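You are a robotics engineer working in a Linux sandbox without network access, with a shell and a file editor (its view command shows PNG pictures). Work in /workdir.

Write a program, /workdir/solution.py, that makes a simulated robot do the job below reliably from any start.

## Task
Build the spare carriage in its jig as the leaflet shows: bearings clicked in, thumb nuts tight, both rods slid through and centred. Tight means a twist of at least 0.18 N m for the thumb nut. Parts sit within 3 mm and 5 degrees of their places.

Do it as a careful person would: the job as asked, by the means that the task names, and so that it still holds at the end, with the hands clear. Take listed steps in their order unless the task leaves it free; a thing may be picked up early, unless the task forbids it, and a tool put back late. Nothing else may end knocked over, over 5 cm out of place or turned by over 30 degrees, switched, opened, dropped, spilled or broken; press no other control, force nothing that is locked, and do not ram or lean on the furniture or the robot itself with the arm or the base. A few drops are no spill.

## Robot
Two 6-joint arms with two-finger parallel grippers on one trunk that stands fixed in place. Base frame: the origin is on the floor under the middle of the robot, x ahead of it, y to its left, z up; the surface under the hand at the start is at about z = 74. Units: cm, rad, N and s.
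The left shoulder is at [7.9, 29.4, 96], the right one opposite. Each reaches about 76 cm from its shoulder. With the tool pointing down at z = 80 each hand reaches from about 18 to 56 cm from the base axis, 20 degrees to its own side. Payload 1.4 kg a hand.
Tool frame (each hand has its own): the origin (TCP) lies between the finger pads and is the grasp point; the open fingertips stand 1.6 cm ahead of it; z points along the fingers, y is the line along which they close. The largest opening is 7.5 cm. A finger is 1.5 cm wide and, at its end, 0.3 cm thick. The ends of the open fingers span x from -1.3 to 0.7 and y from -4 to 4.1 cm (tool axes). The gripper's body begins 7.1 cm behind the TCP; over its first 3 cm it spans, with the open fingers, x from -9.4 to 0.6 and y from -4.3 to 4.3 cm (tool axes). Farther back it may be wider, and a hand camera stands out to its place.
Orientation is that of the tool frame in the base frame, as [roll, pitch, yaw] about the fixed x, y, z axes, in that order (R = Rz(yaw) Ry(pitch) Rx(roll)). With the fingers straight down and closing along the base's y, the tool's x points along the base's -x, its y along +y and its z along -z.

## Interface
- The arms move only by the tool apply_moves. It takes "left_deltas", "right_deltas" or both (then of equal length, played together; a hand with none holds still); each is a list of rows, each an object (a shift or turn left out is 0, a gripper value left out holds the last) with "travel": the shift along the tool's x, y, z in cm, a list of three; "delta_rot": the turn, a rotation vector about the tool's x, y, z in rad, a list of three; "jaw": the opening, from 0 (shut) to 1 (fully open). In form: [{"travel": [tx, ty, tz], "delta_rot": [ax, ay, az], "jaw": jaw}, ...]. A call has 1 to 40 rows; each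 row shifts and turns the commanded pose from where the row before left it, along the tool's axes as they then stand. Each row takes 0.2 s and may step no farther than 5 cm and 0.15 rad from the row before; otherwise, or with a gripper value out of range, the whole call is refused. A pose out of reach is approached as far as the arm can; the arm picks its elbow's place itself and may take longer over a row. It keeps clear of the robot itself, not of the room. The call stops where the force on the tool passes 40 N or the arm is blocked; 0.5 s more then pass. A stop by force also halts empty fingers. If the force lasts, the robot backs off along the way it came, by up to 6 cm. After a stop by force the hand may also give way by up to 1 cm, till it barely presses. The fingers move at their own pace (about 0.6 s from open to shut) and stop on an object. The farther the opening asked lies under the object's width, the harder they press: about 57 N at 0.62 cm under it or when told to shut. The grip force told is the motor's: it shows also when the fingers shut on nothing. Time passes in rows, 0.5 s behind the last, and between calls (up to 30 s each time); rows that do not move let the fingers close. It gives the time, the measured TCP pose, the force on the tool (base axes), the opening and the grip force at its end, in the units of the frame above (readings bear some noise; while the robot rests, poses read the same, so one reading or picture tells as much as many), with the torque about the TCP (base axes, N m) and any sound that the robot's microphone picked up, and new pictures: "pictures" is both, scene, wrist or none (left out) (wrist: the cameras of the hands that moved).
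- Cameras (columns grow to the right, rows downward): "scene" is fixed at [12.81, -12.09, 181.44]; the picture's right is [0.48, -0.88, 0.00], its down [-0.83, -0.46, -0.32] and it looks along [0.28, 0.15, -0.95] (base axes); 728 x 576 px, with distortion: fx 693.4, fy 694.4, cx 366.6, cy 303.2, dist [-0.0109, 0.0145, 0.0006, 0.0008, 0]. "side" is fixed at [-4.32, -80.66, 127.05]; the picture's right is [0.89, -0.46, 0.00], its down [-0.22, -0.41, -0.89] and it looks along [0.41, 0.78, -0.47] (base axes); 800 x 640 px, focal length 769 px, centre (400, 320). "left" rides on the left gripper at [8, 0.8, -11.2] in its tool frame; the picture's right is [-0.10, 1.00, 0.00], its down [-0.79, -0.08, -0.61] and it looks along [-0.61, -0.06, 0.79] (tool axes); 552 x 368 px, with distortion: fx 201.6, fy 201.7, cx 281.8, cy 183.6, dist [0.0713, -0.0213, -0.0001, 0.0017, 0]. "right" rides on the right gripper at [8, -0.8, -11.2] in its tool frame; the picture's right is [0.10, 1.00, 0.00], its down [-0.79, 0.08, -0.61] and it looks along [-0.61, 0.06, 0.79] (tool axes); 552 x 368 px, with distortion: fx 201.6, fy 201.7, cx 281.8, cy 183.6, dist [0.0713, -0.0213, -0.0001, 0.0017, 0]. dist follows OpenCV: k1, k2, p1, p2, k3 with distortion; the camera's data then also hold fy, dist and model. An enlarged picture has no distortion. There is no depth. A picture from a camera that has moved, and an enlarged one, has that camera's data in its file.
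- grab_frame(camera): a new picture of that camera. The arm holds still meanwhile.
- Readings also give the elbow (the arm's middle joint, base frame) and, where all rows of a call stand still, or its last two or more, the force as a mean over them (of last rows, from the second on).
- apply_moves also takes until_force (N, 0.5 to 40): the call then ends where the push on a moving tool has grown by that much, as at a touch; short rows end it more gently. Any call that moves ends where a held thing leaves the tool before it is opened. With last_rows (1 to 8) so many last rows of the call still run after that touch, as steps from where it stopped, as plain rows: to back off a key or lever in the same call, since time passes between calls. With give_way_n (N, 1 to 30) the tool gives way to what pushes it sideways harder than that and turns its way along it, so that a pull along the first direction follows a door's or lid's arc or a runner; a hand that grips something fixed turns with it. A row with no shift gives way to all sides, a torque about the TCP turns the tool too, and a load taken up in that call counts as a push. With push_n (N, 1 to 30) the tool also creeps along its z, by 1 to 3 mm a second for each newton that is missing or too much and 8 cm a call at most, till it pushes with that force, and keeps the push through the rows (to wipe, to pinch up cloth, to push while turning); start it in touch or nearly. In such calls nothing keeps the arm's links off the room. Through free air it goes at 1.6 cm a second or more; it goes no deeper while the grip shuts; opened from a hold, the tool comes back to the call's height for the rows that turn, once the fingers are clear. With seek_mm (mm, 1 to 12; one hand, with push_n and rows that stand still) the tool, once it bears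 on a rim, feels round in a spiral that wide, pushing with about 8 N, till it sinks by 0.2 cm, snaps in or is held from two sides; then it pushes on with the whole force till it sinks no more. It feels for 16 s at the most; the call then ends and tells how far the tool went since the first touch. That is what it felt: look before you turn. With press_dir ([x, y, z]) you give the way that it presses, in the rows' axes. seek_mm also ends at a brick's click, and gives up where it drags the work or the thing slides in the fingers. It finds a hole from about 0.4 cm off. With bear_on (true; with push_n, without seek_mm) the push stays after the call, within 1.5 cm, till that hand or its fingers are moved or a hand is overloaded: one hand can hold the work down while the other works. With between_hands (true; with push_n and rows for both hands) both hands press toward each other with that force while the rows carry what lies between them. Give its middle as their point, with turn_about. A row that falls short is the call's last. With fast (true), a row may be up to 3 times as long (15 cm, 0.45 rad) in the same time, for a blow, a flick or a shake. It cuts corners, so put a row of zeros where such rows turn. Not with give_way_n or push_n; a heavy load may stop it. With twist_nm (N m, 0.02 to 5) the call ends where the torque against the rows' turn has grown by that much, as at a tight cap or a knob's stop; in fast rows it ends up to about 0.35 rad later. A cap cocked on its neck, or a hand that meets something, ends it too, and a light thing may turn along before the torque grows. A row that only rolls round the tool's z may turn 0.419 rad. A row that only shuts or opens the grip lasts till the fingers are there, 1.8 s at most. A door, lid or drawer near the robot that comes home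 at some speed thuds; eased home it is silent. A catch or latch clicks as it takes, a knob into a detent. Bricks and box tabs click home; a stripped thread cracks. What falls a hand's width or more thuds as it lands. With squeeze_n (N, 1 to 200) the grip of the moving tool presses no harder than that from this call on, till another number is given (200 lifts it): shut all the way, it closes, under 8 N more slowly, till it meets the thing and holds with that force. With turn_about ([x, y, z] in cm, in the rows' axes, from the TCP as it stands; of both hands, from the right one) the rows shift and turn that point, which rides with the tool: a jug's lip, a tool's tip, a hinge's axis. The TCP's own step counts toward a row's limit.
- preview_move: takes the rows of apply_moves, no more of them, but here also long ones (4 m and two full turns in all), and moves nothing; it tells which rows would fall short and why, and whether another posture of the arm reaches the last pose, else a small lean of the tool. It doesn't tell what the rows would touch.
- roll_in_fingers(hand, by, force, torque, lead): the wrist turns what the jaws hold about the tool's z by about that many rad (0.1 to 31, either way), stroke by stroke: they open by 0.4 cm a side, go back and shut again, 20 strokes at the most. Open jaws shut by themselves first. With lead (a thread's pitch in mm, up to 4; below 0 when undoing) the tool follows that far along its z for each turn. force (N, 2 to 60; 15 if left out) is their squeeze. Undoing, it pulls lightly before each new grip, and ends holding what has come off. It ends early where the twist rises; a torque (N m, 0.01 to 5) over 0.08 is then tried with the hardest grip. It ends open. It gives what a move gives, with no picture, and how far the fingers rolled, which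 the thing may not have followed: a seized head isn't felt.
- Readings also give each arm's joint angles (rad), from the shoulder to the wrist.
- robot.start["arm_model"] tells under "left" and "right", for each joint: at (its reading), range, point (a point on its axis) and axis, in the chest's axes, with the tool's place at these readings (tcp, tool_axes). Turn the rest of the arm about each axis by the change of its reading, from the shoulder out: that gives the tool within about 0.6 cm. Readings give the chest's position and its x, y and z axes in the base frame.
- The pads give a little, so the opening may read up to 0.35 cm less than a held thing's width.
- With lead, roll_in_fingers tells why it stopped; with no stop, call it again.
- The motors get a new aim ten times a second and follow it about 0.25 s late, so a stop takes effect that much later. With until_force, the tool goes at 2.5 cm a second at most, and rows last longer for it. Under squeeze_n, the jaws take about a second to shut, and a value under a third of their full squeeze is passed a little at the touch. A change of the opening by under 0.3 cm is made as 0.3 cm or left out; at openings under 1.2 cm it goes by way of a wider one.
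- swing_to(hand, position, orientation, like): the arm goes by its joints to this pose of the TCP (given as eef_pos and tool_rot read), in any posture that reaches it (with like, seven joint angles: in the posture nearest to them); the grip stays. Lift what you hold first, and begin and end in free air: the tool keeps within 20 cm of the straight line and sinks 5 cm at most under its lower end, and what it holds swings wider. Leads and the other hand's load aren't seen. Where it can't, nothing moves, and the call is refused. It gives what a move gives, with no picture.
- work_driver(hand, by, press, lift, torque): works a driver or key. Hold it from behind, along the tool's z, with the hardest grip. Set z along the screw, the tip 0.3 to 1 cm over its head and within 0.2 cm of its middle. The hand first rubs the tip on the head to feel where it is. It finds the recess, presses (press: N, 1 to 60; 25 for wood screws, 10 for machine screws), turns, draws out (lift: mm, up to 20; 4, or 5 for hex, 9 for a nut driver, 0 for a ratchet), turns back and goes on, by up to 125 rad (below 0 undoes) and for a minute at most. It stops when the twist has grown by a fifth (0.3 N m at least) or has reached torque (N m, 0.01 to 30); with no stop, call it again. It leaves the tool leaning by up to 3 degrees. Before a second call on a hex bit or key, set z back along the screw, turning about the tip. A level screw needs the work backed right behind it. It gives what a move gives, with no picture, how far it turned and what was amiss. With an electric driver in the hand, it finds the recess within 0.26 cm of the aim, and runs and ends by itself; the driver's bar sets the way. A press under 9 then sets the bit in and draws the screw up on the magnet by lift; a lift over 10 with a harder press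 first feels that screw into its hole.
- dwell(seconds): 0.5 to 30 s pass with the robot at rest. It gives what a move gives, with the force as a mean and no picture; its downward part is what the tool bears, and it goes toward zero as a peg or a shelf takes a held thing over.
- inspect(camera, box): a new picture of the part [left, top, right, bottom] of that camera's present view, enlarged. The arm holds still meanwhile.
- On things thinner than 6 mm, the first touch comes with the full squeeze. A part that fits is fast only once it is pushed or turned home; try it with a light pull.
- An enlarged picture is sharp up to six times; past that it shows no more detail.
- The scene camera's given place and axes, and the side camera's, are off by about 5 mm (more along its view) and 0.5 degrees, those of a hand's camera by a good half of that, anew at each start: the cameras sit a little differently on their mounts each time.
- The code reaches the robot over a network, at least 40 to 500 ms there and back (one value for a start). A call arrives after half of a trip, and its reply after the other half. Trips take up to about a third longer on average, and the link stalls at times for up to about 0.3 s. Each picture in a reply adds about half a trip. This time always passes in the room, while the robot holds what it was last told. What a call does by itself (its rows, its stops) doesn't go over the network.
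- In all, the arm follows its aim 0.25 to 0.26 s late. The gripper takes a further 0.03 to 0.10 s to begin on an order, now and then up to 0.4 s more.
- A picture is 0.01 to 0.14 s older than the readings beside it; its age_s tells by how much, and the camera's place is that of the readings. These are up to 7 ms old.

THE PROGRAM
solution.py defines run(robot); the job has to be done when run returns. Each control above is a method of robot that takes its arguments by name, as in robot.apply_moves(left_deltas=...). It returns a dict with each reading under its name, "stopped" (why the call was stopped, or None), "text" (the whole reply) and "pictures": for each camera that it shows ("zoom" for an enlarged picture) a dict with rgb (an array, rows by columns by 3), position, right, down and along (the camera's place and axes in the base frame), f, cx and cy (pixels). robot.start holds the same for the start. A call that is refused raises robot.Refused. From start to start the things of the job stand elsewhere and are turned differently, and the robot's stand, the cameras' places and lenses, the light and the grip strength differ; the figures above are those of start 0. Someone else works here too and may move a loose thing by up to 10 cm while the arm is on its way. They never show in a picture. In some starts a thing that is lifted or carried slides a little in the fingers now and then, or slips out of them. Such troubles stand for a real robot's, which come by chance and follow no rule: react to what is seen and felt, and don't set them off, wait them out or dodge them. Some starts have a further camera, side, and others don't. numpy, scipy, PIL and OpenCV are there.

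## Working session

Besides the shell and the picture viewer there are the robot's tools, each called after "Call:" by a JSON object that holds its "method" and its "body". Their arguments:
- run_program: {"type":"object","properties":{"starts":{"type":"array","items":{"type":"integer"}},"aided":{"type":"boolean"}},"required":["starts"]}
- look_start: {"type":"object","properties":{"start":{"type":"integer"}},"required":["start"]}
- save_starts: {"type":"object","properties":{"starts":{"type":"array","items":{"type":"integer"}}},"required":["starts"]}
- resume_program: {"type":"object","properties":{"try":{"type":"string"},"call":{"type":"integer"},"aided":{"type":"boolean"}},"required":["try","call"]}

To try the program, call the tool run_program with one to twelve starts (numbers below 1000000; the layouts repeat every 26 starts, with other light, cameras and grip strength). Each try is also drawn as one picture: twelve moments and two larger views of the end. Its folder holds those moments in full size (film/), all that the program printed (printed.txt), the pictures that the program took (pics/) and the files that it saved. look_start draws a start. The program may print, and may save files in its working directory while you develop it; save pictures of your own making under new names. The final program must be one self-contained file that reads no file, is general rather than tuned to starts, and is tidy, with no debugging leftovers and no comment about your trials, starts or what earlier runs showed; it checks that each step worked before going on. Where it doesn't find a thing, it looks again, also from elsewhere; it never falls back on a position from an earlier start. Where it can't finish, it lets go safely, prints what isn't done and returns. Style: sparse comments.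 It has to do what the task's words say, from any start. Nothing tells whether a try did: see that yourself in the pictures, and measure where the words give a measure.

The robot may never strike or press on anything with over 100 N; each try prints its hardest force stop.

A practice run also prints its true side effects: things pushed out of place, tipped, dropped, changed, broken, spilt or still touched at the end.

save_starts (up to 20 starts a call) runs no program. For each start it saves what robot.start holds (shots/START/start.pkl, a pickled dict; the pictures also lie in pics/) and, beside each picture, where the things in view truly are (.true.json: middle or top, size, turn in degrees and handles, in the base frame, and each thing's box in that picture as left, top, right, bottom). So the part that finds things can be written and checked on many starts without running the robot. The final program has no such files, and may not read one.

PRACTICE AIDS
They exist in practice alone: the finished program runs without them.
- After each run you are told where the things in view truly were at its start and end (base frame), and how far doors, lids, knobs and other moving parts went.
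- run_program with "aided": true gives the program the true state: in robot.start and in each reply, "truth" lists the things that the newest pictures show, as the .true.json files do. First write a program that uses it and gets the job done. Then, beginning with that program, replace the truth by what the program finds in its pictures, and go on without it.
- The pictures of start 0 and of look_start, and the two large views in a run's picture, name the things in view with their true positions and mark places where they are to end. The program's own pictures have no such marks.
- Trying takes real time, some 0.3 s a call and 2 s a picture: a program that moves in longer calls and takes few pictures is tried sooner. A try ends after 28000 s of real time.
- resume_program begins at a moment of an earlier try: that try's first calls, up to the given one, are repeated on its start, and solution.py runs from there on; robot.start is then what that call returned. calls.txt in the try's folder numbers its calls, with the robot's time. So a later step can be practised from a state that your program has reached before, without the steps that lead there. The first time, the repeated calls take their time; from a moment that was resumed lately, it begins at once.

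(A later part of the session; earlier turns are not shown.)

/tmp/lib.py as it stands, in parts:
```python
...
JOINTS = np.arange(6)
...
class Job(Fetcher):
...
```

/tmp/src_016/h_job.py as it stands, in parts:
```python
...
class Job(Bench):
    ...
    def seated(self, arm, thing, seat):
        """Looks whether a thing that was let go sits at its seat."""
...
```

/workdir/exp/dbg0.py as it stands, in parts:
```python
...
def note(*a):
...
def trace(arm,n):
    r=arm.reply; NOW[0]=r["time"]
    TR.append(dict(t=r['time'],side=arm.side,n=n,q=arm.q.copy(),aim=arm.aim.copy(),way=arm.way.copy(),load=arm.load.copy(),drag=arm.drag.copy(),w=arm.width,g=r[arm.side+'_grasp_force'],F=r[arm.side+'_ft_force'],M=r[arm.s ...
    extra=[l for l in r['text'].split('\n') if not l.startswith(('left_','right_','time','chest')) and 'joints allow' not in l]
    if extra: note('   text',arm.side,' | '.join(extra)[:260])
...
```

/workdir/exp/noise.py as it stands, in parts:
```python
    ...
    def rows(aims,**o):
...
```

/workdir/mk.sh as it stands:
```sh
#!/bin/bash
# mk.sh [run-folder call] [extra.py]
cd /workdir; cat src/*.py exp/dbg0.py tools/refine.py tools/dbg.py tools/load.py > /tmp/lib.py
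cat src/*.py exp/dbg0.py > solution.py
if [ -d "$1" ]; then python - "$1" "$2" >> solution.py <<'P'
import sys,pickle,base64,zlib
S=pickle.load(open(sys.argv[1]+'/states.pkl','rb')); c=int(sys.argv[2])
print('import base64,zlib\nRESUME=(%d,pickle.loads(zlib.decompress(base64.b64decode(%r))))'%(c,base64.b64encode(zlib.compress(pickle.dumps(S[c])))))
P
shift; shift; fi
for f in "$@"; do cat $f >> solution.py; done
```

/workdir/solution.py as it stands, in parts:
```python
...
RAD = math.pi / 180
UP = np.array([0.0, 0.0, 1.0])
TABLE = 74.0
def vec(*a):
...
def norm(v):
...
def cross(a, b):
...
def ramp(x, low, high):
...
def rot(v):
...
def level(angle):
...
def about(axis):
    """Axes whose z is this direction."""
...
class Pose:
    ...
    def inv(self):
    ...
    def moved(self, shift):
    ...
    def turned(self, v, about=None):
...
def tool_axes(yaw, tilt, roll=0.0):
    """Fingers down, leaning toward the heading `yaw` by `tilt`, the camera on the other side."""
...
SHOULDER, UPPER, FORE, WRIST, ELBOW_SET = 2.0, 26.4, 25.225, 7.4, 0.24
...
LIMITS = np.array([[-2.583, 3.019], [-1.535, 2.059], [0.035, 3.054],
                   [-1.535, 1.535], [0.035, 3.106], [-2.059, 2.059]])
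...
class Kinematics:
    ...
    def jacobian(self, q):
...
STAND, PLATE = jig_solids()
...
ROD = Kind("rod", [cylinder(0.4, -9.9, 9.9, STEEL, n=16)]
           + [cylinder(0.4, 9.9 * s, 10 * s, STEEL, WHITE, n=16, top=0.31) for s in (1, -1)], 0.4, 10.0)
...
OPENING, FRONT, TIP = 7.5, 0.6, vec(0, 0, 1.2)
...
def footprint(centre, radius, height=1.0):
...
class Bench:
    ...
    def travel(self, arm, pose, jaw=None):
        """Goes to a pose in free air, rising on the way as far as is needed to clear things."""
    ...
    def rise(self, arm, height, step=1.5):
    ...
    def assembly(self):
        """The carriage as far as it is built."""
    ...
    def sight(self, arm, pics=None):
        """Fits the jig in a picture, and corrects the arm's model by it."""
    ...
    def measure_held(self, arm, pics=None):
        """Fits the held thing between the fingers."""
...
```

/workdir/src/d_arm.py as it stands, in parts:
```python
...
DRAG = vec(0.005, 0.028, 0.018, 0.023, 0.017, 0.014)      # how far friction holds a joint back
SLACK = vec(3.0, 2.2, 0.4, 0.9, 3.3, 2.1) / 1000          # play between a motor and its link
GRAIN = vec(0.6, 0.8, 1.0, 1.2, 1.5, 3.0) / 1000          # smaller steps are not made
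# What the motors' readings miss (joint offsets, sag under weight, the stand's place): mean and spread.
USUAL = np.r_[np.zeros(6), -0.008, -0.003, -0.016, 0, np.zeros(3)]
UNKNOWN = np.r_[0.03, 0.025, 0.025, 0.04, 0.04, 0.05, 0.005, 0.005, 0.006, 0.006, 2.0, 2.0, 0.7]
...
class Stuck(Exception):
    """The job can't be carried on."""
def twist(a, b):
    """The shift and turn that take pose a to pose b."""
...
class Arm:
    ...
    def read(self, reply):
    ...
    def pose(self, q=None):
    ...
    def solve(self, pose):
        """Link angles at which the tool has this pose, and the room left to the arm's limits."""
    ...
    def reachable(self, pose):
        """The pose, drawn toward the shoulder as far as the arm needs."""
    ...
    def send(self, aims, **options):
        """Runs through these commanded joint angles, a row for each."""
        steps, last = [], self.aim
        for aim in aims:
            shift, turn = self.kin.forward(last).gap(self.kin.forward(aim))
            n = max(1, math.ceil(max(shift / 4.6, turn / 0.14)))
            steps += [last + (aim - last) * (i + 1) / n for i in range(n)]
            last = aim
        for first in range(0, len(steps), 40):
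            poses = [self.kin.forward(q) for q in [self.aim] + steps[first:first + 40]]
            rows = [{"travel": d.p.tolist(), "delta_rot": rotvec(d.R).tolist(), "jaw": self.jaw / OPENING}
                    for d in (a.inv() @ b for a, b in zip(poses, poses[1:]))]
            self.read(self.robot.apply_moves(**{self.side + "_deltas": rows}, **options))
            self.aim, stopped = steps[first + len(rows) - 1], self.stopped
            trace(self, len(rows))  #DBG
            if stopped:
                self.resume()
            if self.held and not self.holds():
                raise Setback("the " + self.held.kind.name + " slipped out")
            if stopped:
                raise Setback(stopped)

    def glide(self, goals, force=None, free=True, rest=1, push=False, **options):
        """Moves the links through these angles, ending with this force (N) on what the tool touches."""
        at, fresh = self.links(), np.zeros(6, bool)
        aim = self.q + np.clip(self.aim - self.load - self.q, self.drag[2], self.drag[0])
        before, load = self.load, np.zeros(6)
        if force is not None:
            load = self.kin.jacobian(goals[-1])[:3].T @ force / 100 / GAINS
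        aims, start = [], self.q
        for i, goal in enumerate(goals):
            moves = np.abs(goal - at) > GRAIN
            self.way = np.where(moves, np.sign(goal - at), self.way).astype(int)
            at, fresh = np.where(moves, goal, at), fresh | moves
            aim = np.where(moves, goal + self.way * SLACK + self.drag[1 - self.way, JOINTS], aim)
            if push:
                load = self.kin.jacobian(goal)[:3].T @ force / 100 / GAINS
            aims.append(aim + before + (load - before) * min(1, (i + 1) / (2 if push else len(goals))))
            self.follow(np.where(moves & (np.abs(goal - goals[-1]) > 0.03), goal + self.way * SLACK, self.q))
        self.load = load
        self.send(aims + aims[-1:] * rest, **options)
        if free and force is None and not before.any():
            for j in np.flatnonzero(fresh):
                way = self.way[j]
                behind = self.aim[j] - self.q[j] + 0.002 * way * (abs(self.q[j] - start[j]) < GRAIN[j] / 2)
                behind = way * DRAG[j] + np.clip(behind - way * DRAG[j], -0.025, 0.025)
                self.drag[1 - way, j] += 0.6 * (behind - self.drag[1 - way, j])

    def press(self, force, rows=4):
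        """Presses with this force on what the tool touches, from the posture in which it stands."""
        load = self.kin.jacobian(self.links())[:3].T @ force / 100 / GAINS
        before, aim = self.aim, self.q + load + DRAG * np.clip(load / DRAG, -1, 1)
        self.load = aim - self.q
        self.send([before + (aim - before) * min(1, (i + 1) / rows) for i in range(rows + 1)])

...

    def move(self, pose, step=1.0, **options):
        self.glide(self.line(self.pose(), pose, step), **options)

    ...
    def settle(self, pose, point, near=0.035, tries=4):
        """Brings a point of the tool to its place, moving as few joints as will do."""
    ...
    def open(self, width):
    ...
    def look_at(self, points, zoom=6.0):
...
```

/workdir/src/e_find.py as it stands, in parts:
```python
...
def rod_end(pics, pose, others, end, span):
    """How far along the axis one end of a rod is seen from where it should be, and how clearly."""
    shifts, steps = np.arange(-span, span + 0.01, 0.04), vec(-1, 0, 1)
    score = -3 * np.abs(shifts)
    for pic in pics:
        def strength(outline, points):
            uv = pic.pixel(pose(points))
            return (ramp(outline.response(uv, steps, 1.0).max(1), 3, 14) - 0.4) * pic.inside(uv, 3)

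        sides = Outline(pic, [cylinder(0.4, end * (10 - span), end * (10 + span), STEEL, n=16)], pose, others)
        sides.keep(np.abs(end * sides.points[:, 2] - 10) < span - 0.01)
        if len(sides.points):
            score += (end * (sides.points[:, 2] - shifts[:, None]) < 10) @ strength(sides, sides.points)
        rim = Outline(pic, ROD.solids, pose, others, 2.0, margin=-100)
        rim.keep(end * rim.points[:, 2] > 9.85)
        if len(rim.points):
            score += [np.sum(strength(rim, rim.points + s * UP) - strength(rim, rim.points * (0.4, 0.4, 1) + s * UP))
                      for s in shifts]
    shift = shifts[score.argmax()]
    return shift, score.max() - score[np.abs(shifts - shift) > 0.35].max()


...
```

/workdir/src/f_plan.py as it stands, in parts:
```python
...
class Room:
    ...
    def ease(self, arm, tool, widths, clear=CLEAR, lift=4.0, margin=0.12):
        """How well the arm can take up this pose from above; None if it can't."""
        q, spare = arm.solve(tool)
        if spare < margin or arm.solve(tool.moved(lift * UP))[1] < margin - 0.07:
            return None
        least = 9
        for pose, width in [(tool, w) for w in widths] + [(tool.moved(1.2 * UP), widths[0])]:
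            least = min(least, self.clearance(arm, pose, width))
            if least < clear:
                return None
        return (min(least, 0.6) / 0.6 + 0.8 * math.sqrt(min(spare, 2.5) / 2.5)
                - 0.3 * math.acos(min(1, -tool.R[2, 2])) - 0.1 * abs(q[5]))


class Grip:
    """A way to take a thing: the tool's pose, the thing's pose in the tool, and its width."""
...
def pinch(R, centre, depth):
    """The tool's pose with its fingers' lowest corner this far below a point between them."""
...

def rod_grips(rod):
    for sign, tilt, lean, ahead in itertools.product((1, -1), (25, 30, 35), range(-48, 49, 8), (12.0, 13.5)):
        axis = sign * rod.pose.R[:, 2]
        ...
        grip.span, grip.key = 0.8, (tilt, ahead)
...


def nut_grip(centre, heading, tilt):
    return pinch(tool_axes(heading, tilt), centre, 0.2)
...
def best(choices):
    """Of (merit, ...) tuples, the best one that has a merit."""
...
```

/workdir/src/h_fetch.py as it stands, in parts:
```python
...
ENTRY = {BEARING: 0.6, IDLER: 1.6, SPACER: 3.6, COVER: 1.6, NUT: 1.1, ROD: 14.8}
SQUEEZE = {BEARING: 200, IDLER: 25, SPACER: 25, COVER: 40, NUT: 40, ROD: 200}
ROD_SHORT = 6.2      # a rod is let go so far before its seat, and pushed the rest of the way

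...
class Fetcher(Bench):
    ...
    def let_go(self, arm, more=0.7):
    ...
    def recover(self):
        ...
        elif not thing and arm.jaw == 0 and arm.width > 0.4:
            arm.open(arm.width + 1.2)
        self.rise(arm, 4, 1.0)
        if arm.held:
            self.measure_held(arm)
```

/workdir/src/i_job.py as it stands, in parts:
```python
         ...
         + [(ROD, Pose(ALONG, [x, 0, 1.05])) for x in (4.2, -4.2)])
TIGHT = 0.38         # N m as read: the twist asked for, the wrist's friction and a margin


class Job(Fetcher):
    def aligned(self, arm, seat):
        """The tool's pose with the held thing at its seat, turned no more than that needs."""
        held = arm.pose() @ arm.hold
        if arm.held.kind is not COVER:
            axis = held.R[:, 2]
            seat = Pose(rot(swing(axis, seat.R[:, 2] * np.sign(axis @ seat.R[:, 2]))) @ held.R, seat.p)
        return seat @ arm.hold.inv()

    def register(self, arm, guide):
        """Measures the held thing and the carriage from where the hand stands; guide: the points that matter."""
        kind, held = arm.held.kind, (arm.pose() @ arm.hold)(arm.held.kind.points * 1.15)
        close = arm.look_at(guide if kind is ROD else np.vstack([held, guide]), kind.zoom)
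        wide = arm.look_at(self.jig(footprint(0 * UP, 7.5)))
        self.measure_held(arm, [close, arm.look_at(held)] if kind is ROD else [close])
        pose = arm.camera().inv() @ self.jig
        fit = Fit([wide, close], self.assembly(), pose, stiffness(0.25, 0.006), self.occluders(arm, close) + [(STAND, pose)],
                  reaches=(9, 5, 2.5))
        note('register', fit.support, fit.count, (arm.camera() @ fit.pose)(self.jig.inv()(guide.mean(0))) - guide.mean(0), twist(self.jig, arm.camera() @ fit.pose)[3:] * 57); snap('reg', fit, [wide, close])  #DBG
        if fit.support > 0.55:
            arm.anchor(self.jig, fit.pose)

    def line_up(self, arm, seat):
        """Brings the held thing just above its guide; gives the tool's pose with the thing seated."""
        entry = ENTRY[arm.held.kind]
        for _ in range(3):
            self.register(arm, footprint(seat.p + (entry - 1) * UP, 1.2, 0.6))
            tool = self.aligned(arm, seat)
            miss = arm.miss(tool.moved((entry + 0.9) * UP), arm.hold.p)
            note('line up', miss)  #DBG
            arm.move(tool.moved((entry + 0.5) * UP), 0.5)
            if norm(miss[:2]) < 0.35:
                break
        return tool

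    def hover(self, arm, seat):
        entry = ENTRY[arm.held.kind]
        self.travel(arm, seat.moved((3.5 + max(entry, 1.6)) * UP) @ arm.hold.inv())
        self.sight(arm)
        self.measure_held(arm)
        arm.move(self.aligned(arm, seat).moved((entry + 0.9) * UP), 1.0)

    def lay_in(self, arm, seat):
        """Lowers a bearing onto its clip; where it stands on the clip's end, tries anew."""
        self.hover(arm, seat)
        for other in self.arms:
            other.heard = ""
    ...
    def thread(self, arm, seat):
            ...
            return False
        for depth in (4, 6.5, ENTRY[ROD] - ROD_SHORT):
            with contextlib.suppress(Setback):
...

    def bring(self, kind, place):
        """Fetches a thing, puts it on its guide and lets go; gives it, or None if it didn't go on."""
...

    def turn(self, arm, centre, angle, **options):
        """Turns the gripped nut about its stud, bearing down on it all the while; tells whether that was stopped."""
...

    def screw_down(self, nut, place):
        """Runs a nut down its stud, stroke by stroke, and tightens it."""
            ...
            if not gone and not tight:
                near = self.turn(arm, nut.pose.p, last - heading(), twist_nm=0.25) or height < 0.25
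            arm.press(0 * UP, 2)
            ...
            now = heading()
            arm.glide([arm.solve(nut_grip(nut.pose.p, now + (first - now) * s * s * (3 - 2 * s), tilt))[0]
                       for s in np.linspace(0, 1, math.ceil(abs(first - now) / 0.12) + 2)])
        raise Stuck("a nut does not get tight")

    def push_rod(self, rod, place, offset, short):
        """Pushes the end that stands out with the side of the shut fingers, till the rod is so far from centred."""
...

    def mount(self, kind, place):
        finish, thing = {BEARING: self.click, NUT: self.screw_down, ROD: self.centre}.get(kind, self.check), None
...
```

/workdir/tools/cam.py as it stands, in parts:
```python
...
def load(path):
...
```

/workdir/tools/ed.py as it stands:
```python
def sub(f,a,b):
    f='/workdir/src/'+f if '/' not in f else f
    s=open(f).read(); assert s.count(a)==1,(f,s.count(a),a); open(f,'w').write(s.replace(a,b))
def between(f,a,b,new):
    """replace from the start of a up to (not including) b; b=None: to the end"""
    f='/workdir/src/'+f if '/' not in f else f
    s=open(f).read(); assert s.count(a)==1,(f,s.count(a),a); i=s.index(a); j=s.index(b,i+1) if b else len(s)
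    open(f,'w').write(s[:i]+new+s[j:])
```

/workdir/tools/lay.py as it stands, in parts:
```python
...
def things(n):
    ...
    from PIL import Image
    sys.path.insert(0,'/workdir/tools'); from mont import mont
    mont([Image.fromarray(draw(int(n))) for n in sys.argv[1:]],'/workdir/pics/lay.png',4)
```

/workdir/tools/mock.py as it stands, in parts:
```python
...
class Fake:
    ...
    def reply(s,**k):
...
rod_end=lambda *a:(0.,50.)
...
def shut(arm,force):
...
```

```bash
cd /workdir; cp -r src /tmp/src_017; cat > /tmp/e.py <<'P'
import sys; sys.path.insert(0,'/workdir/tools')
from ed import *
# ---- arm
sub('d_arm.py','''GRAIN = vec(0.6, 0.8, 1.0, 1.2, 1.5, 3.0) / 1000          # smaller steps are not made
''','''GRAIN = vec(0.6, 0.8, 1.0, 1.2, 1.5, 3.0) / 1000          # smaller steps are not made
JITTER = 0.08                                             # cm by which each command comes out differently
''')
sub('d_arm.py','''        for aim in aims:
            shift, turn''','''        for aim in np.clip(aims, LIMITS[:, 0] + vec(0, 0, ELBOW_SET, 0, 0, 0) + 0.005, LIMITS[:, 1] - 0.005):
            shift, turn''')
sub('d_arm.py','''        aim = self.q + np.clip(self.aim - self.load - self.q, self.drag[2], self.drag[0])
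''','''        aim = self.q + (self.drag[0] + self.drag[2]) / 2
''')
between('d_arm.py','''        if free and force is None and not before.any():''','''    def press(self''','''        if free and force is None and not before.any() and fresh.any():
            self.feel(np.flatnonzero(fresh), np.abs(self.q - start) < GRAIN / 2)

    def feel(self, moved, stuck):
        """Learns, from how far the moved joints stayed behind, how much they have to be led."""
        way, usual = self.way[moved], DRAG[moved]
        surprise = (self.aim - self.q + 0.002 * self.way * stuck)[moved] - self.drag[1 - way, moved]
        jitter, change = JITTER * np.linalg.pinv(self.kin.jacobian(self.aim))[moved, :3], np.diag((0.3 * usual) ** 2)
        drag = self.drag[1 - way, moved] + change @ np.linalg.solve(1.55 * change + jitter @ jitter.T, surprise)
        bound = np.minimum(usual + 0.002, 0.025)
        self.drag[1 - way, moved] = way * usual + np.clip(drag - way * usual, -bound, bound)

''')
sub('d_arm.py','''    def move(self, pose, step=1.0, **options):''','''    def arc(self, start, angle, centre):
        """Joint angles that turn the tool from a pose about the upright through a point."""
        pace = np.r_[0.3, 0.7, np.ones(max(0, math.ceil(abs(angle) / 0.13) - 2)), 0.7, 0.3]
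        return [self.solve(start.turned(angle * s * UP, centre))[0] for s in np.cumsum(pace) / pace.sum()]

    def move(self, pose, step=1.0, **options):''')
# ---- planning
sub('f_plan.py','''0.8 * math.sqrt(min(spare, 2.5) / 2.5)
''','''0.8 * math.sqrt(min(spare, 2.5) / 2.5) - 0.4 * ramp(q[2], 1.1, 0.65)
''')
between('f_plan.py','def rod_grips(rod):','def nut_grip','''def rod_grips(rod, tilts=(25, 30, 35), lengths=(12.0, 13.5)):
    """Grips that point along the rod, with so much of it standing out ahead."""
    for sign, tilt, lean, ahead in itertools.product((1, -1), tilts, range(-48, 49, 8), lengths):
        axis = sign * rod.pose.R[:, 2]
        R = rot(lean * RAD * axis) @ tool_axes(math.atan2(axis[1], axis[0]), tilt * RAD)
        depth = min(0.9, rod.pose.p[2] - TABLE - 0.12)
        tool = pinch(R, rod.pose.p + (10 - ahead) * axis, depth)
        tool = tool.moved(R[:, 1] * tool.inv()(rod.pose.p)[1])
        cost = 0.03 * (35 - tilt) + 0.004 * abs(lean) + 0.1 * (ahead - 12)
        grip = Grip(tool, Pose(about(R.T @ axis), tool.inv()(rod.pose.p)), 0.8, cost)
        grip.span, grip.key = 0.8, (tilt, ahead)
        yield grip


''')
sub('e_find.py','score = -3 * np.abs(shifts)','score = -6 * np.abs(shifts) / span')
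# ---- job
between('i_job.py','    def line_up(self','    def lay_in(self','''    def line_up(self, arm, seat):
        """Brings the held thing just above its guide; gives the tool's pose with the thing seated."""
        entry = ENTRY[arm.held.kind]
        for _ in range(3):
            self.register(arm, footprint(seat.p + (entry - 1) * UP, 1.2, 0.6))
            tool = self.aligned(arm, seat)
            miss = arm.miss(tool.moved(entry * UP), arm.hold.p)
            note('line up', miss)  #DBG
            if norm(miss[:2]) < 0.35:
                break
            if miss[2] > -0.3:
                self.rise(arm, miss[2] + 1.2, 0.5)
            arm.move(tool.moved((entry + 1.2) * UP), 0.5)
        arm.move(tool.moved((entry + 0.5) * UP), 0.5)
        return tool

    def hover(self, arm, seat):
        entry = ENTRY[arm.held.kind]
        self.travel(arm, seat.moved((3.5 + max(entry, 1.6)) * UP) @ arm.hold.inv())
        self.sight(arm)
        self.measure_held(arm)
        arm.move(self.aligned(arm, seat).moved((entry + 1.6) * UP), 1.0)

''')
between('i_job.py','''        for depth in (4, 6.5, ENTRY[ROD] - ROD_SHORT):''','    def bring(self','''        held = arm.pose() @ arm.hold
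        lack = cross(axis, arm.miss(at(1.3), tip)) / norm(tip)
        arm.hold = arm.pose().inv() @ held.turned(lack, arm.pose()(TIP))
        self.feed(arm, seat, -ROD_SHORT)
        return True

    def feed(self, arm, place, target):
        """Slides the held rod in its bearings to this offset; stirs it where its tip meets the second one."""
        axis = (arm.pose() @ arm.hold).R[:, 2]
        line = place.turned(math.pi * UP) if axis @ place.R[:, 2] < 0 else place
        axis, extra = line.R[:, 2], 0.0
        at = lambda offset: self.aligned(arm, line).moved(offset * axis)
        offset = lambda: ((arm.pose() @ arm.hold).p - line.p) @ axis
        with contextlib.suppress(Setback):
            for stir in (0, 0.02, 0.035, 0.05, 0.05):
                if offset() > ROD_GATE + 0.75:
                    break
                arm.move(at(ROD_GATE - 0.7), 0.5, free=False)
                if stir:
                    self.sight(arm)
                ways = [line.R @ level(0.6 * i) * stir * min(1, i / 4, 1e-9 + (21 - i) / 4) for i in range(22 if stir else 6)]
                arm.glide([arm.solve(at(ROD_GATE + min(1.4, 0.4 * i - 0.4)).turned(way, line.p - 3.6 * axis))[0]
                           for i, way in enumerate(ways)], free=False)
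                note('gate', stir, float(offset()), arm.miss(at(offset()), TIP), np.round(arm.aim - arm.q, 3).tolist())  #DBG
            for _ in range(6 if offset() > ROD_GATE + 0.75 else 0):
                before = target - offset()
                if abs(before) < (0.6 if target else 0.07):
                    break
                arm.move(at(target + extra), 0.4, free=False)
                rest = target - offset()
                note('fed', float(offset()), arm.miss(at(offset()), TIP), np.round(arm.aim - arm.q, 3).tolist())  #DBG
                extra = np.clip(extra + 0.7 * rest, -1, 1) if rest * before > 0 else 0.0
            arm.press(0 * UP, 2)

''')
between('i_job.py','    def turn(self','    def screw_down(self','''    def turn(self, arm, centre, angle):
        """Turns the gripped nut about its stud, bearing down on it all the while; tells whether it then resists."""
        start, resists = arm.pose(), True
        with contextlib.suppress(Setback):
            arm.glide(arm.arc(start, angle, centre), -3.0 * UP, push=True)
            resists = arm.reply[arm.side + "_moment"][2] > FIRM
        note('turn', float(angle), resists, 'did', twist(start, arm.pose())[3:], 'at', arm.pose()(start.inv()(centre)) - centre, arm.reply[arm.side + '_moment'], float(arm.width))  #DBG
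        return resists

    def tighten(self, arm, centre):
        """Turns the gripped nut on in small steps; tells whether it then bears the full twist."""
        start, twists = arm.pose(), []
        for step in range(1, 15):
            with contextlib.suppress(Setback):
                arm.glide([arm.solve(start.turned(-0.04 * step * UP, centre))[0]], -2.0 * UP, push=True)
            twists.append(arm.reply[arm.side + "_moment"][2])
            if np.sum(np.array(twists) > TIGHT) == 3 or step > 3 and max(twists[-2:]) < FIRM:
                break
        note('tighten', np.array(twists))  #DBG
        return np.sum(np.array(twists) > TIGHT) >= 2

''')
sub('i_job.py','''TIGHT = 0.38         # N m as read: the twist asked for, the wrist's friction and a margin
''','''TIGHT = 0.38         # N m as read: the twist asked for, the wrist's friction and a margin
FIRM = 0.22          # N m as read: more than a running nut takes
ROD_GATE = -7.6      # a rod's offset from centred when its tip meets the second bearing
''')
sub('i_job.py','''last - heading(), twist_nm=0.25) or height < 0.25''','''last - heading()) or height < 0.15''')
sub('i_job.py','''            arm.glide([arm.solve(nut_grip(nut.pose.p, now + (first - now) * s * s * (3 - 2 * s), tilt))[0]
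                       for s in np.linspace(0, 1, math.ceil(abs(first - now) / 0.12) + 2)])
''','''            arm.glide(arm.arc(nut_grip(nut.pose.p, now, tilt), first - now, nut.pose.p))
''')
between('i_job.py','    def push_rod(self','    def mount(self','''    def shift_rod(self, rod, place):
        """Takes a rod in the bearings by one end and slides it to the middle."""
        room, choices, stroke = self.room(rod), [], place.p - rod.pose.p
        for arm, grip in itertools.product(self.arms, rod_grips(rod, (5, 20, 35), (18.4,))):
            eases = []
            for share in np.linspace(0, 1, 2 + int(norm(stroke) / 1.5)):
                eases.append(room.ease(arm, grip.tool.moved(share * stroke), (2.2, 0.8), lift=2.5))
                if eases[-1] is None:
                    break
            else:
                choices.append((min(eases) - 0.3 * grip.cost + 0.5 * (arm is self.busy), arm, grip.tool))
        if not choices:
            raise Stuck("a rod's end can't be reached")
        _, arm, tool = best(choices)
        note('shift', arm.side, tool.R[:, 2], stroke)  #DBG
        self.travel(arm, tool.moved(3.5 * UP), 2.2)
        self.sight(arm)
        arm.move(tool.moved(1.8 * UP))
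        arm.settle(tool.moved(1.7 * UP), TIP, 0.12, 3)
        arm.move(tool, 0.5, free=False)
        self.sight(arm)
        arm.settle(tool, TIP, 0.12, 3)
        note('at grip', arm.miss(tool, TIP))  #DBG
        arm.shut(30)
        note('shut', float(arm.width))  #DBG
        if arm.width > 0.4:
            axis = place.R[:, 2] * np.sign(place.R[:, 2] @ (rod.pose.p - tool.p))
            arm.held, arm.gripped, arm.hold = rod, arm.width, arm.pose().inv() @ Pose(about(axis), rod.pose.p)
            self.feed(arm, place, 0.0)
            self.let_go(arm, 1.0)
        self.rise(arm, 4, 1.0)

    def rod_ends(self, arm, pose, span):
        """How far those ends of a rod in the bearings that are seen clearly lie from this pose."""
        shifts = []
        for end in (-1, 1):
            pic = arm.look_at(footprint(pose(10 * end * UP), span + 0.6))
            others = [pic.hand, (STAND + self.assembly(), pic.pose.inv() @ self.jig)]
            shift, clearness = rod_end([pic], pic.pose.inv() @ pose, others, end, span)
            note('  end', end, span, float(shift), float(clearness))  #DBG
            shifts += [shift] * bool(clearness > 32 / span ** 2 and abs(shift) < span - 0.1)
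        return shifts

    def rod_offset(self, place, guess):
        """How far along its axis a rod in the bearings is seen from centred, or None."""
        arm, looks = self.busy, 0
        for tilt, height in ((15, 6.5), (25, 9), (35, 7), (20, 7.5), (10, 10), (45, 9), (5, 8), (30, 11)):
            view = arm.reachable(Pose(self.jig.R @ tool_axes(0, tilt * RAD), place.p + height * UP))
            if arm.solve(view)[1] > 0.05:
                self.travel(arm, view, 0.0)
                self.sight(arm)
                looks += 1
                shifts = self.rod_ends(arm, place @ Pose(p=guess * UP), 2.0)
                if len(shifts) == 2 and np.ptp(shifts) < 0.5 or len(shifts) == 1 and looks > 2:
                    return guess + np.mean(shifts)
                if not shifts:
                    guess += np.mean(self.rod_ends(arm, place @ Pose(p=guess * UP), 8.0) or [-guess])
        return None

    def centre(self, rod, place):
        """Slides a rod through its bearings till both ends stand out alike."""
        believed = lambda: (rod.pose.p - place.p) @ place.R[:, 2]
        offset = believed()
        for _ in range(5):
            rod.pose = place @ Pose(p=offset * UP)
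            self.shift_rod(rod, place)
            offset = self.rod_offset(place, believed())
            note('offset', offset)  #DBG
            if offset is None:
                self.things.remove(rod)
                return False
            if abs(offset) < 0.16:
                break
        if abs(offset) > 0.3:
            raise Stuck("a rod could not be centred")
        return True

''')
sub('h_fetch.py','''ROD_SHORT = 6.2      # a rod is let go so far before its seat, and pushed the rest of the way''','''ROD_SHORT = 6.2      # a rod is let go so far before its seat, and taken anew by its end''')
sub('h_fetch.py','''            arm.open(arm.width + 1.2)
        self.rise(arm, 4, 1.0)
''','''            arm.open(arm.width + 1.2)
        elif thing and thing.kind is ROD:
            arm.move(arm.reachable(arm.pose().moved(-2.5 * (arm.pose() @ arm.hold).R[:, 2])), 0.5, free=False)
        self.rise(arm, 4, 1.0)
''')
P
python /tmp/e.py; sed -i "s/if not l.startswith(('left_','right_','time','chest'))/if not l.startswith(('left_','right_','time','chest','stops so far'))/" exp/dbg0.py; cat tools/mock.py; ./mk.sh; python -c "exec(open('solution.py').read())"
```

```text
"""mock.py RUN [call] [steps]: runs the job's logic from a saved state on an ideal robot, without vision"""
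exec(open('/tmp/lib.py').read())
import sys,inspect as _i
class Fake:
    def __init__(s,job): s.job=job; s.t=0; s.q={a.side:a.aim.copy() for a in job.arms}; s.w={a.side:a.width for a in job.arms}; s.calls=0; s.pics=0; s.stop={a.side:0 for a in job.arms}
    Refused=Exception
    def reply(s,**k):
        r=dict(stopped=None,text='time',time=s.t,**k); s.calls+=1; NOW[1]+=1; s.t+=1
        for a in s.job.arms:
            q=s.q[a.side]-a.load-a.drag[1-a.way,JOINTS]; T=a.kin.forward(q)
            r.update({a.side+'_eef_pos':T.p,a.side+'_tool_rot':Rotation.from_matrix(T.R).as_euler('xyz'),a.side+'_joint angles':np.insert(q,2,0),a.side+'_grip_width':s.w[a.side],a.side+'_grasp_force':0,a.side+'_ft_force':[0,0,0],a.side+'_moment':[0,0,.5]})
            if norm(a.load)>.15: r['heard']='snap'
        return r
    def apply_moves(s,**k):
        for a in s.job.arms:
            rows=k.get(a.side+'_deltas')
            if rows:
                assert len(rows)<=40; T=a.kin.forward(s.q[a.side])
                for r in rows:
                    assert norm(r['travel'])<=5 and norm(r['delta_rot'])<=.15; T=T@Pose(rot(r['delta_rot']),r['travel']); s.t+=.2
                    q,reach=a.kin.inverse(T)
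                    if reach<0 or (q<LIMITS[:,0]).any() or (q>LIMITS[:,1]).any(): note('!! OUT OF RANGE',q,reach)
                s.q[a.side]=q; s.w[a.side]=max(rows[-1]['jaw']*7.5,s.stop[a.side]); s.stop[a.side]*=rows[-1]['jaw']==0
        return s.reply()
    def swing_to(s,**k):
        a=getattr(s.job,k['hand']); s.q[a.side]=a.aim.copy(); a.way=a.way*0; a.load=a.load*0; return s.reply()
    def dwell(s,**k): return s.reply()
class FakePic(Picture):
    def __init__(s,arm,box):
        s.w,s.h=552,372; s.f=arm.lens['f']*552/(box[2]-box[0]); s.c=vec(276,186); s.pose=arm.camera(); s.hand=([],Pose()); s.n=0; s.links=arm.links()
def look(arm,box): arm.robot.pics+=1; NOW[1]+=1; return FakePic(arm,box)
Arm.look=look
class Fit:
    def __init__(s,pics,solids,pose,firm,*a,**k): s.pose,s.support,s.count,s.information,s.outlines=pose,.9,500,firm,[]
slide=lambda pic,solids,pose,*a,**k:pose
snap=lambda *a:None
rod_end=lambda *a:(0.,50.)
checkpoint=lambda job,tag,**k:note('CHECKPOINT',tag)
class PartFinder:
    def __init__(s,pic,things,*a): s.things=things
    def shows(s,p): return False
    def parts(s):
        out=[Thing(t.kind,t.pose,t.merit) for t in s.things if t.kind in SMALL and not t.mounted]
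        for t in out: t.info=[0]; t.fit=None
        return out
_shut=Arm.shut
def shut(arm,force):
    f=_i.stack()[1].frame.f_locals; arm.robot.stop[arm.side]=f['grip'].width-.05 if 'grip' in f else 2.55; _shut(arm,force)
Arm.shut=shut
_turn=Job.turn
Job.turn=lambda *a,**k:_turn(*a,**k) or True
if __name__=='__main__':
    job,pics,L=loadrun(sys.argv[1],int(sys.argv[2]) if len(sys.argv)>2 else None)
    if len(sys.argv)>3: STEPS=[STEPS[i] for i in eval(sys.argv[3])]
    robot=Fake(job)
    for a in job.arms: a.robot=robot; a.heard=''
    t0=time.time()
    try: main(job,{})
    except Exception:
        import traceback; note(traceback.format_exc())
    open('/tmp/mock.txt','w').write('\n'.join(LOG)); print('\n'.join(l[:200] for l in LOG if any(k in l for k in('!!','plan','Traceback','stage','strokes','click','push','rake','NOT','SETB','CHECKPOINT end')))); print(LOG[-1]); print('calls',robot.calls,'pics',robot.pics,'t',robot.t,'cpu',time.time()-t0)
```

```bash
cd /workdir; sed -i 's/min(1, i \/ 4, 1e-9 + (21 - i) \/ 4)/min(1, i \/ 4, (21 - i) \/ 4)/' src/i_job.py; sed -i "s/arm.robot.stop\[arm.side\]=f\['grip'\].width-.05 if 'grip' in f else 2.55/arm.robot.stop[arm.side]=f['grip'].width-.05 if 'grip' in f else 2.55/; s/'click','push'/'click','shift'/" tools/mock.py; ./mk.sh; cat tools/load.py; (python tools/mock.py 017_start2002 857 | tail -12; grep -v "travel\|sight\|held\|rear" /tmp/mock.txt | tail -42 | cut -c1-150) ; ls runs
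```

```text
def mkpic(e,pose=None):
    R,p=e['pose'] if pose is None else (pose.R,pose.p)
    return Picture(dict(f=e['f'],cx=e['c'][0],cy=e['c'][1],rgb=e['rgb'],right=R[:,0],down=R[:,1],along=R[:,2],position=p))
def load10(n):
    L=pickle.load(open(f'/workdir/runs/010_start{n}/log.pkl','rb')); jig=Pose(*L[-1]['jig']); out=[]
    for side in('left','right'):
        a=Arm.__new__(Arm); a.kin=Kinematics(side,vec(6,30 if side=='left' else -30,96)); a.side=side
        a.errors=[e for e in L if e['tag']=='cal' and e['side']==side][-1]['errors']
        for e in L:
            if e.get('side')==side and 'rgb' in e:
                pic=mkpic(e,a.model(e['q'],a.errors)@Pose(*e['eye'])); pic.tint=vec(-.16,-.2); pic.tag=e['tag']; pic.side=side; pic.hand=(finger_solids(e['width']),Pose(*e['eye']).inv()); out.append(pic)
    return jig,out
def loadrun(name,call=None):
    import glob
    d=glob.glob('/workdir/runs/'+name+'*')[0]
    L=pickle.load(open(d+'/log.pkl','rb')); pics=[]
    for i,e in enumerate(L['pics']):
        pic=mkpic(e); pic.tint=e['tint']; pic.links=e['links']; pic.side=e['side']; pic.eye=Pose(*e['eye']); pic.hand=(finger_solids(e['width']),pic.eye.inv()); pic.e=e; pic.n=i; pics.append(pic)
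    PICS[:]=[dict(fits=[]) for _ in pics]
    S=pickle.load(open(d+'/states.pkl','rb'))
    job,extra=restore(None,S[call or min(S)])
    return job,pics,L
    68 c42 shift right [ 0.01  0.57 -0.82] [0.06 6.   0.  ]
   102 c62 shift right [ 0.01  0.57 -0.82] [-0.  -0.2  0. ]
   128 c76 plan rod [ 34.87 -34.32  76.  ] [-0.26  0.97  0.  ] right margin 1.00 merit 2.75 z [ 0.15 -0.55 -0.82] y [0.97 0.26 0.  ]
   135 c79 plan rod [ 34.87 -34.32  76.  ] [-0.26  0.97  0.  ] right margin 1.00 merit 2.75 z [ 0.15 -0.55 -0.82] y [0.97 0.26 0.  ]
   189 c114 shift right [ 0.01  0.57 -0.82] [0.06 5.91 0.  ]
   222 c134 shift right [ 0.01  0.57 -0.82] [-0.   -0.24  0.  ]
   247 c148 shift right [ 0.01  0.57 -0.82] [-0.   -0.25  0.  ]
   272 c162 shift right [ 0.01  0.57 -0.82] [-0.   -0.25  0.  ]
   297 c176 shift right [ 0.01  0.57 -0.82] [-0.   -0.25  0.  ]
   322 c190 CHECKPOINT end
   322 c190 travel right [ 26. -48.  98.] rise 0 least 3.09
calls 132 pics 59 t 328.19999999999385 cpu 6.619500637054443
   173 c107 register 0.90 500 [ 0. -0.  0.] [ 0.  0. -0.]
   173 c107 line up [-1.01  0.34 -0.35] [ 0.84 -0.01 -0.23]
   175 c108 lined [ 0.02 -0.02 -0.03]
   178 c109 entering (0, 0) [0.05 0.22 0.26]
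   184 c111 gate 0 -6.12 [-0.47  0.    0.7 ] [0.006, -0.052, 0.038, -0.032, 0.022, 0.014]
   189 c114 CHECKPOINT let go
   189 c114 shift right [ 0.01  0.57 -0.82] [0.06 5.91 0.  ]
   204 c125 at grip [-1.21  0.24 -1.85]
   206 c126 shut 0.75
   211 c127 fed 0.01 [-0.01  0.   -0.01] [0.006, -0.052, 0.038, -0.032, 0.022, 0.014]
   222 c133   end -1 2.00 0.00 50.00
   222 c134   end 1 2.00 0.00 50.00
   222 c134 offset 0.24
   222 c134 shift right [ 0.01  0.57 -0.82] [-0.   -0.24  0.  ]
   232 c139 at grip [-0.03  0.   -0.01]
   233 c140 shut 0.75
   235 c141 fed 0.03 [-1.74  0.02 -1.93] [-0.01, 0.027, 0.038, 0.014, -0.014, -0.018]
   247 c147   end -1 2.00 0.00 50.00
   247 c148   end 1 2.00 0.00 50.00
   247 c148 offset 0.25
   247 c148 shift right [ 0.01  0.57 -0.82] [-0.   -0.25  0.  ]
   257 c153 at grip [-0.03  0.   -0.01]
   258 c154 shut 0.75
   260 c155 fed 0.03 [-1.74  0.02 -1.93] [-0.01, 0.027, 0.038, 0.014, -0.014, -0.018]
   272 c161   end -1 2.00 0.00 50.00
   272 c162   end 1 2.00 0.00 50.00
   272 c162 offset 0.25
   272 c162 shift right [ 0.01  0.57 -0.82] [-0.   -0.25  0.  ]
   282 c167 at grip [-0.03  0.   -0.01]
   283 c168 shut 0.75
   285 c169 fed 0.03 [-1.74  0.02 -1.93] [-0.01, 0.027, 0.038, 0.014, -0.014, -0.018]
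   297 c175   end -1 2.00 0.00 50.00
   297 c176   end 1 2.00 0.00 50.00
   297 c176 offset 0.25
   297 c176 shift right [ 0.01  0.57 -0.82] [-0.   -0.25  0.  ]
   307 c181 at grip [-0.03  0.   -0.01]
   308 c182 shut 0.75
   310 c183 fed 0.03 [-1.74  0.02 -1.93] [-0.01, 0.027, 0.038, 0.014, -0.014, -0.018]
   322 c189   end -1 2.00 0.00 50.00
   322 c190   end 1 2.00 0.00 50.00
   322 c190 offset 0.25
   322 c190 CHECKPOINT end
003_start2
005_start2
006_start18
006_start2
007_start28
007_start54
008_start12
009_start12
010_start1040
010_start1041
010_start1042
010_start1043
010_start1044
010_start1045
010_start1046
010_start1047
010_start1048
010_start1049
010_start1050
010_start1051
011_start1066
011_start1074
012_start1074
013_start1074
015_start1092
015_start1093
015_start1094
015_start1095
015_start1096
015_start1098
015_start1099
015_start1100
015_start1105
015_start1107
015_start1109
015_start1116
016_start1092
017_start2002
017_start2012
018_start2012
019_start2012
020_start2012
```

```bash
cd /workdir; python - <<'P'
import sys; sys.path.insert(0,'tools')
from ed import *
f='/workdir/tools/mock.py'
sub(f,"s.t=0; s.q=","s.t=0; s.real={a.side:a.q.copy() for a in job.arms}; s.q=")
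sub(f,"q=s.q[a.side]-a.load-a.drag[1-a.way,JOINTS]; T","q=s.real[a.side]; T")
sub(f,"note('!! OUT OF RANGE',q,reach)\n","note('!! OUT OF RANGE',q,reach)\n                    if not a.load.any() or r is rows[-1]: s.real[a.side]=np.clip(s.real[a.side],q-a.load-DRAG,q-a.load+DRAG)\n")
P
(python tools/mock.py 017_start2002 857 | tail -12; grep -v "travel\|sight\|held\|rear" /tmp/mock.txt | tail -22 | cut -c1-150) ; for r in 010_start1041 015_start1093; do ls runs/$r; done; cat tools/surveys.py | head -30
```

```text
done at 161 s
     0 c0 plan rod [ 39.13 -33.18  76.  ] [-0.26  0.97  0.  ] right margin 1.00 merit 2.75 z [ 0.15 -0.55 -0.82] y [0.97 0.26 0.  ]
     9 c4 plan rod [ 39.13 -33.18  76.  ] [-0.26  0.97  0.  ] right margin 1.00 merit 2.75 z [ 0.15 -0.55 -0.82] y [0.97 0.26 0.  ]
    57 c35 shift right [ 0.01  0.57 -0.82] [0.06 6.21 0.  ]
    82 c49 plan rod [ 34.87 -34.32  76.  ] [-0.26  0.97  0.  ] right margin 1.00 merit 2.75 z [ 0.15 -0.55 -0.82] y [0.97 0.26 0.  ]
    88 c52 plan rod [ 34.87 -34.32  76.  ] [-0.26  0.97  0.  ] right margin 1.00 merit 2.75 z [ 0.15 -0.55 -0.82] y [0.97 0.26 0.  ]
   132 c80 shift right [ 0.01  0.57 -0.82] [0.06 6.18 0.  ]
   156 c94 CHECKPOINT end
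   156 c94 travel right [ 26. -48.  98.] rise 0 least 3.08
calls 61 pics 34 t 162.39999999999958 cpu 3.5087811946868896
    82 c49 CHECKPOINT rod
    82 c49 plan rod [ 34.87 -34.32  76.  ] [-0.26  0.97  0.  ] right margin 1.00 merit 2.75 z [ 0.15 -0.55 -0.82] y [0.97 0.26 0.  ]
    88 c52 refit rod [0.9] 500 own 0.90 500 [ 0.  0.  0.  0. -0. -0.]
    88 c52 plan rod [ 34.87 -34.32  76.  ] [-0.26  0.97  0.  ] right margin 1.00 merit 2.75 z [ 0.15 -0.55 -0.82] y [0.97 0.26 0.  ]
    92 c55 refit rod [0.9] 500 own 0.90 500 [ 0.  0.  0. -0. -0. -0.]
    95 c57 at grip [-0.03  0.01 -0.01]
    97 c58 shut 0.75 of 0.80
   115 c69 register 0.90 500 [-0. -0.  0.] [ 0. -0. -0.]
   116 c73 register 0.90 500 [ 0. -0.  0.] [ 0. -0.  0.]
   116 c73 line up [-0.   -0.   -0.04] [ 0.12 -0.   -0.2 ]
   118 c74 lined [-0.   -0.   -0.03]
   121 c75 entering (0, 0) [-0.    0.02 -0.01]
   127 c77 gate 0 -6.18 [-0.02 -0.   -0.04] [0.005, -0.028, 0.018, -0.023, 0.017, 0.014]
   132 c80 CHECKPOINT let go
   132 c80 shift right [ 0.01  0.57 -0.82] [0.06 6.18 0.  ]
   138 c85 at grip [-0.04  0.01 -0.01]
   140 c86 shut 0.75
   145 c87 fed -0.00 [-0.03 -0.   -0.03] [0.005, -0.028, 0.018, -0.023, 0.017, 0.014]
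   156 c93   end -1 2.00 0.00 50.00
   156 c94   end 1 2.00 0.00 50.00
   156 c94 offset -0.00
   156 c94 CHECKPOINT end
calls.txt
film
film.png
log.pkl
pics
printed.txt
solution.py
calls.txt
film
film.png
log.pkl
log.txt
pics
printed.txt
solution.py
states.pkl
import glob,re,sys
sys.path.insert(0,'/workdir/tools'); exec(open('/workdir/tools/ev.py').read())
def pics_of(d):
    L=pickle.load(open(d+'/log.pkl','rb')); pics=[]
    for i,e in enumerate(L['pics']):
        pic=mkpic(e); pic.tint=e['tint']; pic.links=e['links']; pic.side=e['side']; pic.eye=Pose(*e['eye']); pic.hand=(finger_solids(e['width']),pic.eye.inv()); pic.e=e; pic.n=i; pics.append(pic)
    PICS[:]=[dict(fits=[]) for _ in pics]
    return pics
def survey_of(d,more=False):
    n=int(d.split('start')[-1])
    if '/010_' in d:
        jig,pics=load10(n); return n,jig,[p for p in pics if p.tag in('near','far')]
    pics=pics_of(d); f=[p for p in pics if p.e['fits'] and p.e['fits'][0]['tag']=='sight'][4]
    jig=f.pose@Pose(*f.e['fits'][0]['pose']); jig=Pose(rot(rotvec(jig.R)[2]*UP),vec(*jig.p[:2],DECK))
    S=[p for p in pics if not p.e['fits'] and 415<p.f<430 and p.e['width']<1]
    return n,jig,S if more else S[:12]
ALL=sorted(glob.glob('/workdir/runs/010_*')+glob.glob('/workdir/runs/015_*'))
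```

```bash
cd /workdir; for r in 015_start1093 015_start1094 017_start2012 015_start1098; do (python tools/mock.py $r > /tmp/m_$r.txt 2>&1) & if (( $(jobs -r | wc -l) >= 2 )); then wait -n; fi; done; wait; for r in 015_start1093 015_start1094 017_start2012 015_start1098; do echo $r; grep -v "plan \|click" /tmp/m_$r.txt | cut -c1-150; done
```

```text
015_start1093
done at 859 s
   402 c262 stage [42.88 -9.38 75.68] [-0.  0.  1.]
   540 c343 strokes right 35.00 80.24 -39.76
   609 c375 stage [43.04 -8.04 75.85] [ 0. -0.  1.]
   667 c407 strokes right 30.00 80.32 -59.68
   755 c456 shift right [ 0.35  0.56 -0.75] [0.24 6.2  0.  ]
   830 c501 shift right [ 0.14  0.57 -0.81] [0.24 6.19 0.  ]
   854 c515 CHECKPOINT end
   854 c515 travel right [ 26. -48.  98.] rise 0 least 3.28
calls 363 pics 153 t 860.4000000000366 cpu 49.37104368209839
015_start1094
done at 901 s
   402 c263 rake spacer [71.89  3.91 75.  ] left [ 0.65 -0.53 -0.54] [ 0.64  0.77 -0.  ] [ 1.31 -1.08  0.78] [-3.47  2.87 -0.  ] spare 2.45
   517 c332 stage [37.23 -2.04 76.34] [ 0.5  -0.87 -0.04]
   550 c349 stage [37.21 -1.99 75.77] [ 0.21 -0.37  0.91]
   604 c379 strokes right 0.00 125.75 -74.25
   689 c422 strokes right 0.00 114.05 -85.95
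   795 c474 shift right [ 0.01  0.57 -0.82] [0.07 6.19 0.  ]
   872 c519 shift right [ 0.01  0.57 -0.82] [0.07 6.21 0.  ]
   896 c533 CHECKPOINT end
   896 c533 travel right [ 26. -48.  98.] rise 0 least 3.11
calls 376 pics 158 t 901.6000000000432 cpu 94.16682028770447
017_start2012
done at 816 s
   327 c209 rake idler [80.43 33.25 74.7 ] left [ 0.79  0.29 -0.54] [ 0.35 -0.94 -0.  ] [1.78 0.67 0.5 ] [-5.62 -2.1  -0.  ] spare 0.35
   530 c337 strokes left 30.00 40.67 -79.33
   581 c365 stage [46.5   7.87 75.76] [0.   0.04 1.  ]
   635 c395 strokes left 40.00 22.14 -77.86
   719 c445 shift right [ 0.33  0.58 -0.75] [-0.05  6.21  0.  ]
   786 c489 shift right [-0.    0.57 -0.82] [-0.05  6.19  0.  ]
   810 c503 CHECKPOINT end
   810 c503 travel right [ 26. -48.  98.] rise 0 least 4.40
calls 349 pics 155 t 817.4000000000293 cpu 55.800963163375854
015_start1098
done at 804 s
    16 c11 stage [42.    1.23 75.8 ] [0. 1. 0.]
   551 c343 strokes left 35.00 32.80 -87.20
   624 c384 strokes right 25.00 98.05 -51.95
   709 c434 shift right [ 0.13  0.57 -0.81] [0.22 6.19 0.  ]
   774 c478 shift right [ 0.02  0.57 -0.82] [0.22 6.19 0.  ]
   798 c492 CHECKPOINT end
   798 c492 travel right [ 26. -48.  98.] rise 0 least 3.00
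calls 343 pics 150 t 805.4000000000275 cpu 28.622899293899536
```

```bash
cd /workdir; cat > exp/short1.py <<'P'
_main=main
def main(job,extra):
    global STEPS
    k=int(round(job.right.robot.start['left_eef_pos'][0]*100))%4
    STEPS=[STEPS[i] for i in ((8,9,10,11) if k==0 else (0,1,13,2,3,14))]
    note('SUBSET',k)
    _main(job,extra)
_ends=Job.rod_ends
def rod_ends(self,arm,pose,span):
    r=_ends(self,arm,pose,span)
    if span<3 and not getattr(self,'wide',0):
        self.wide=1; note('wide test',_ends(self,arm,pose@Pose(p=-4*UP),8.0))
    return r
Job.rod_ends=rod_ends
P
./mk.sh exp/short1.py
```

```text
(no output)
```

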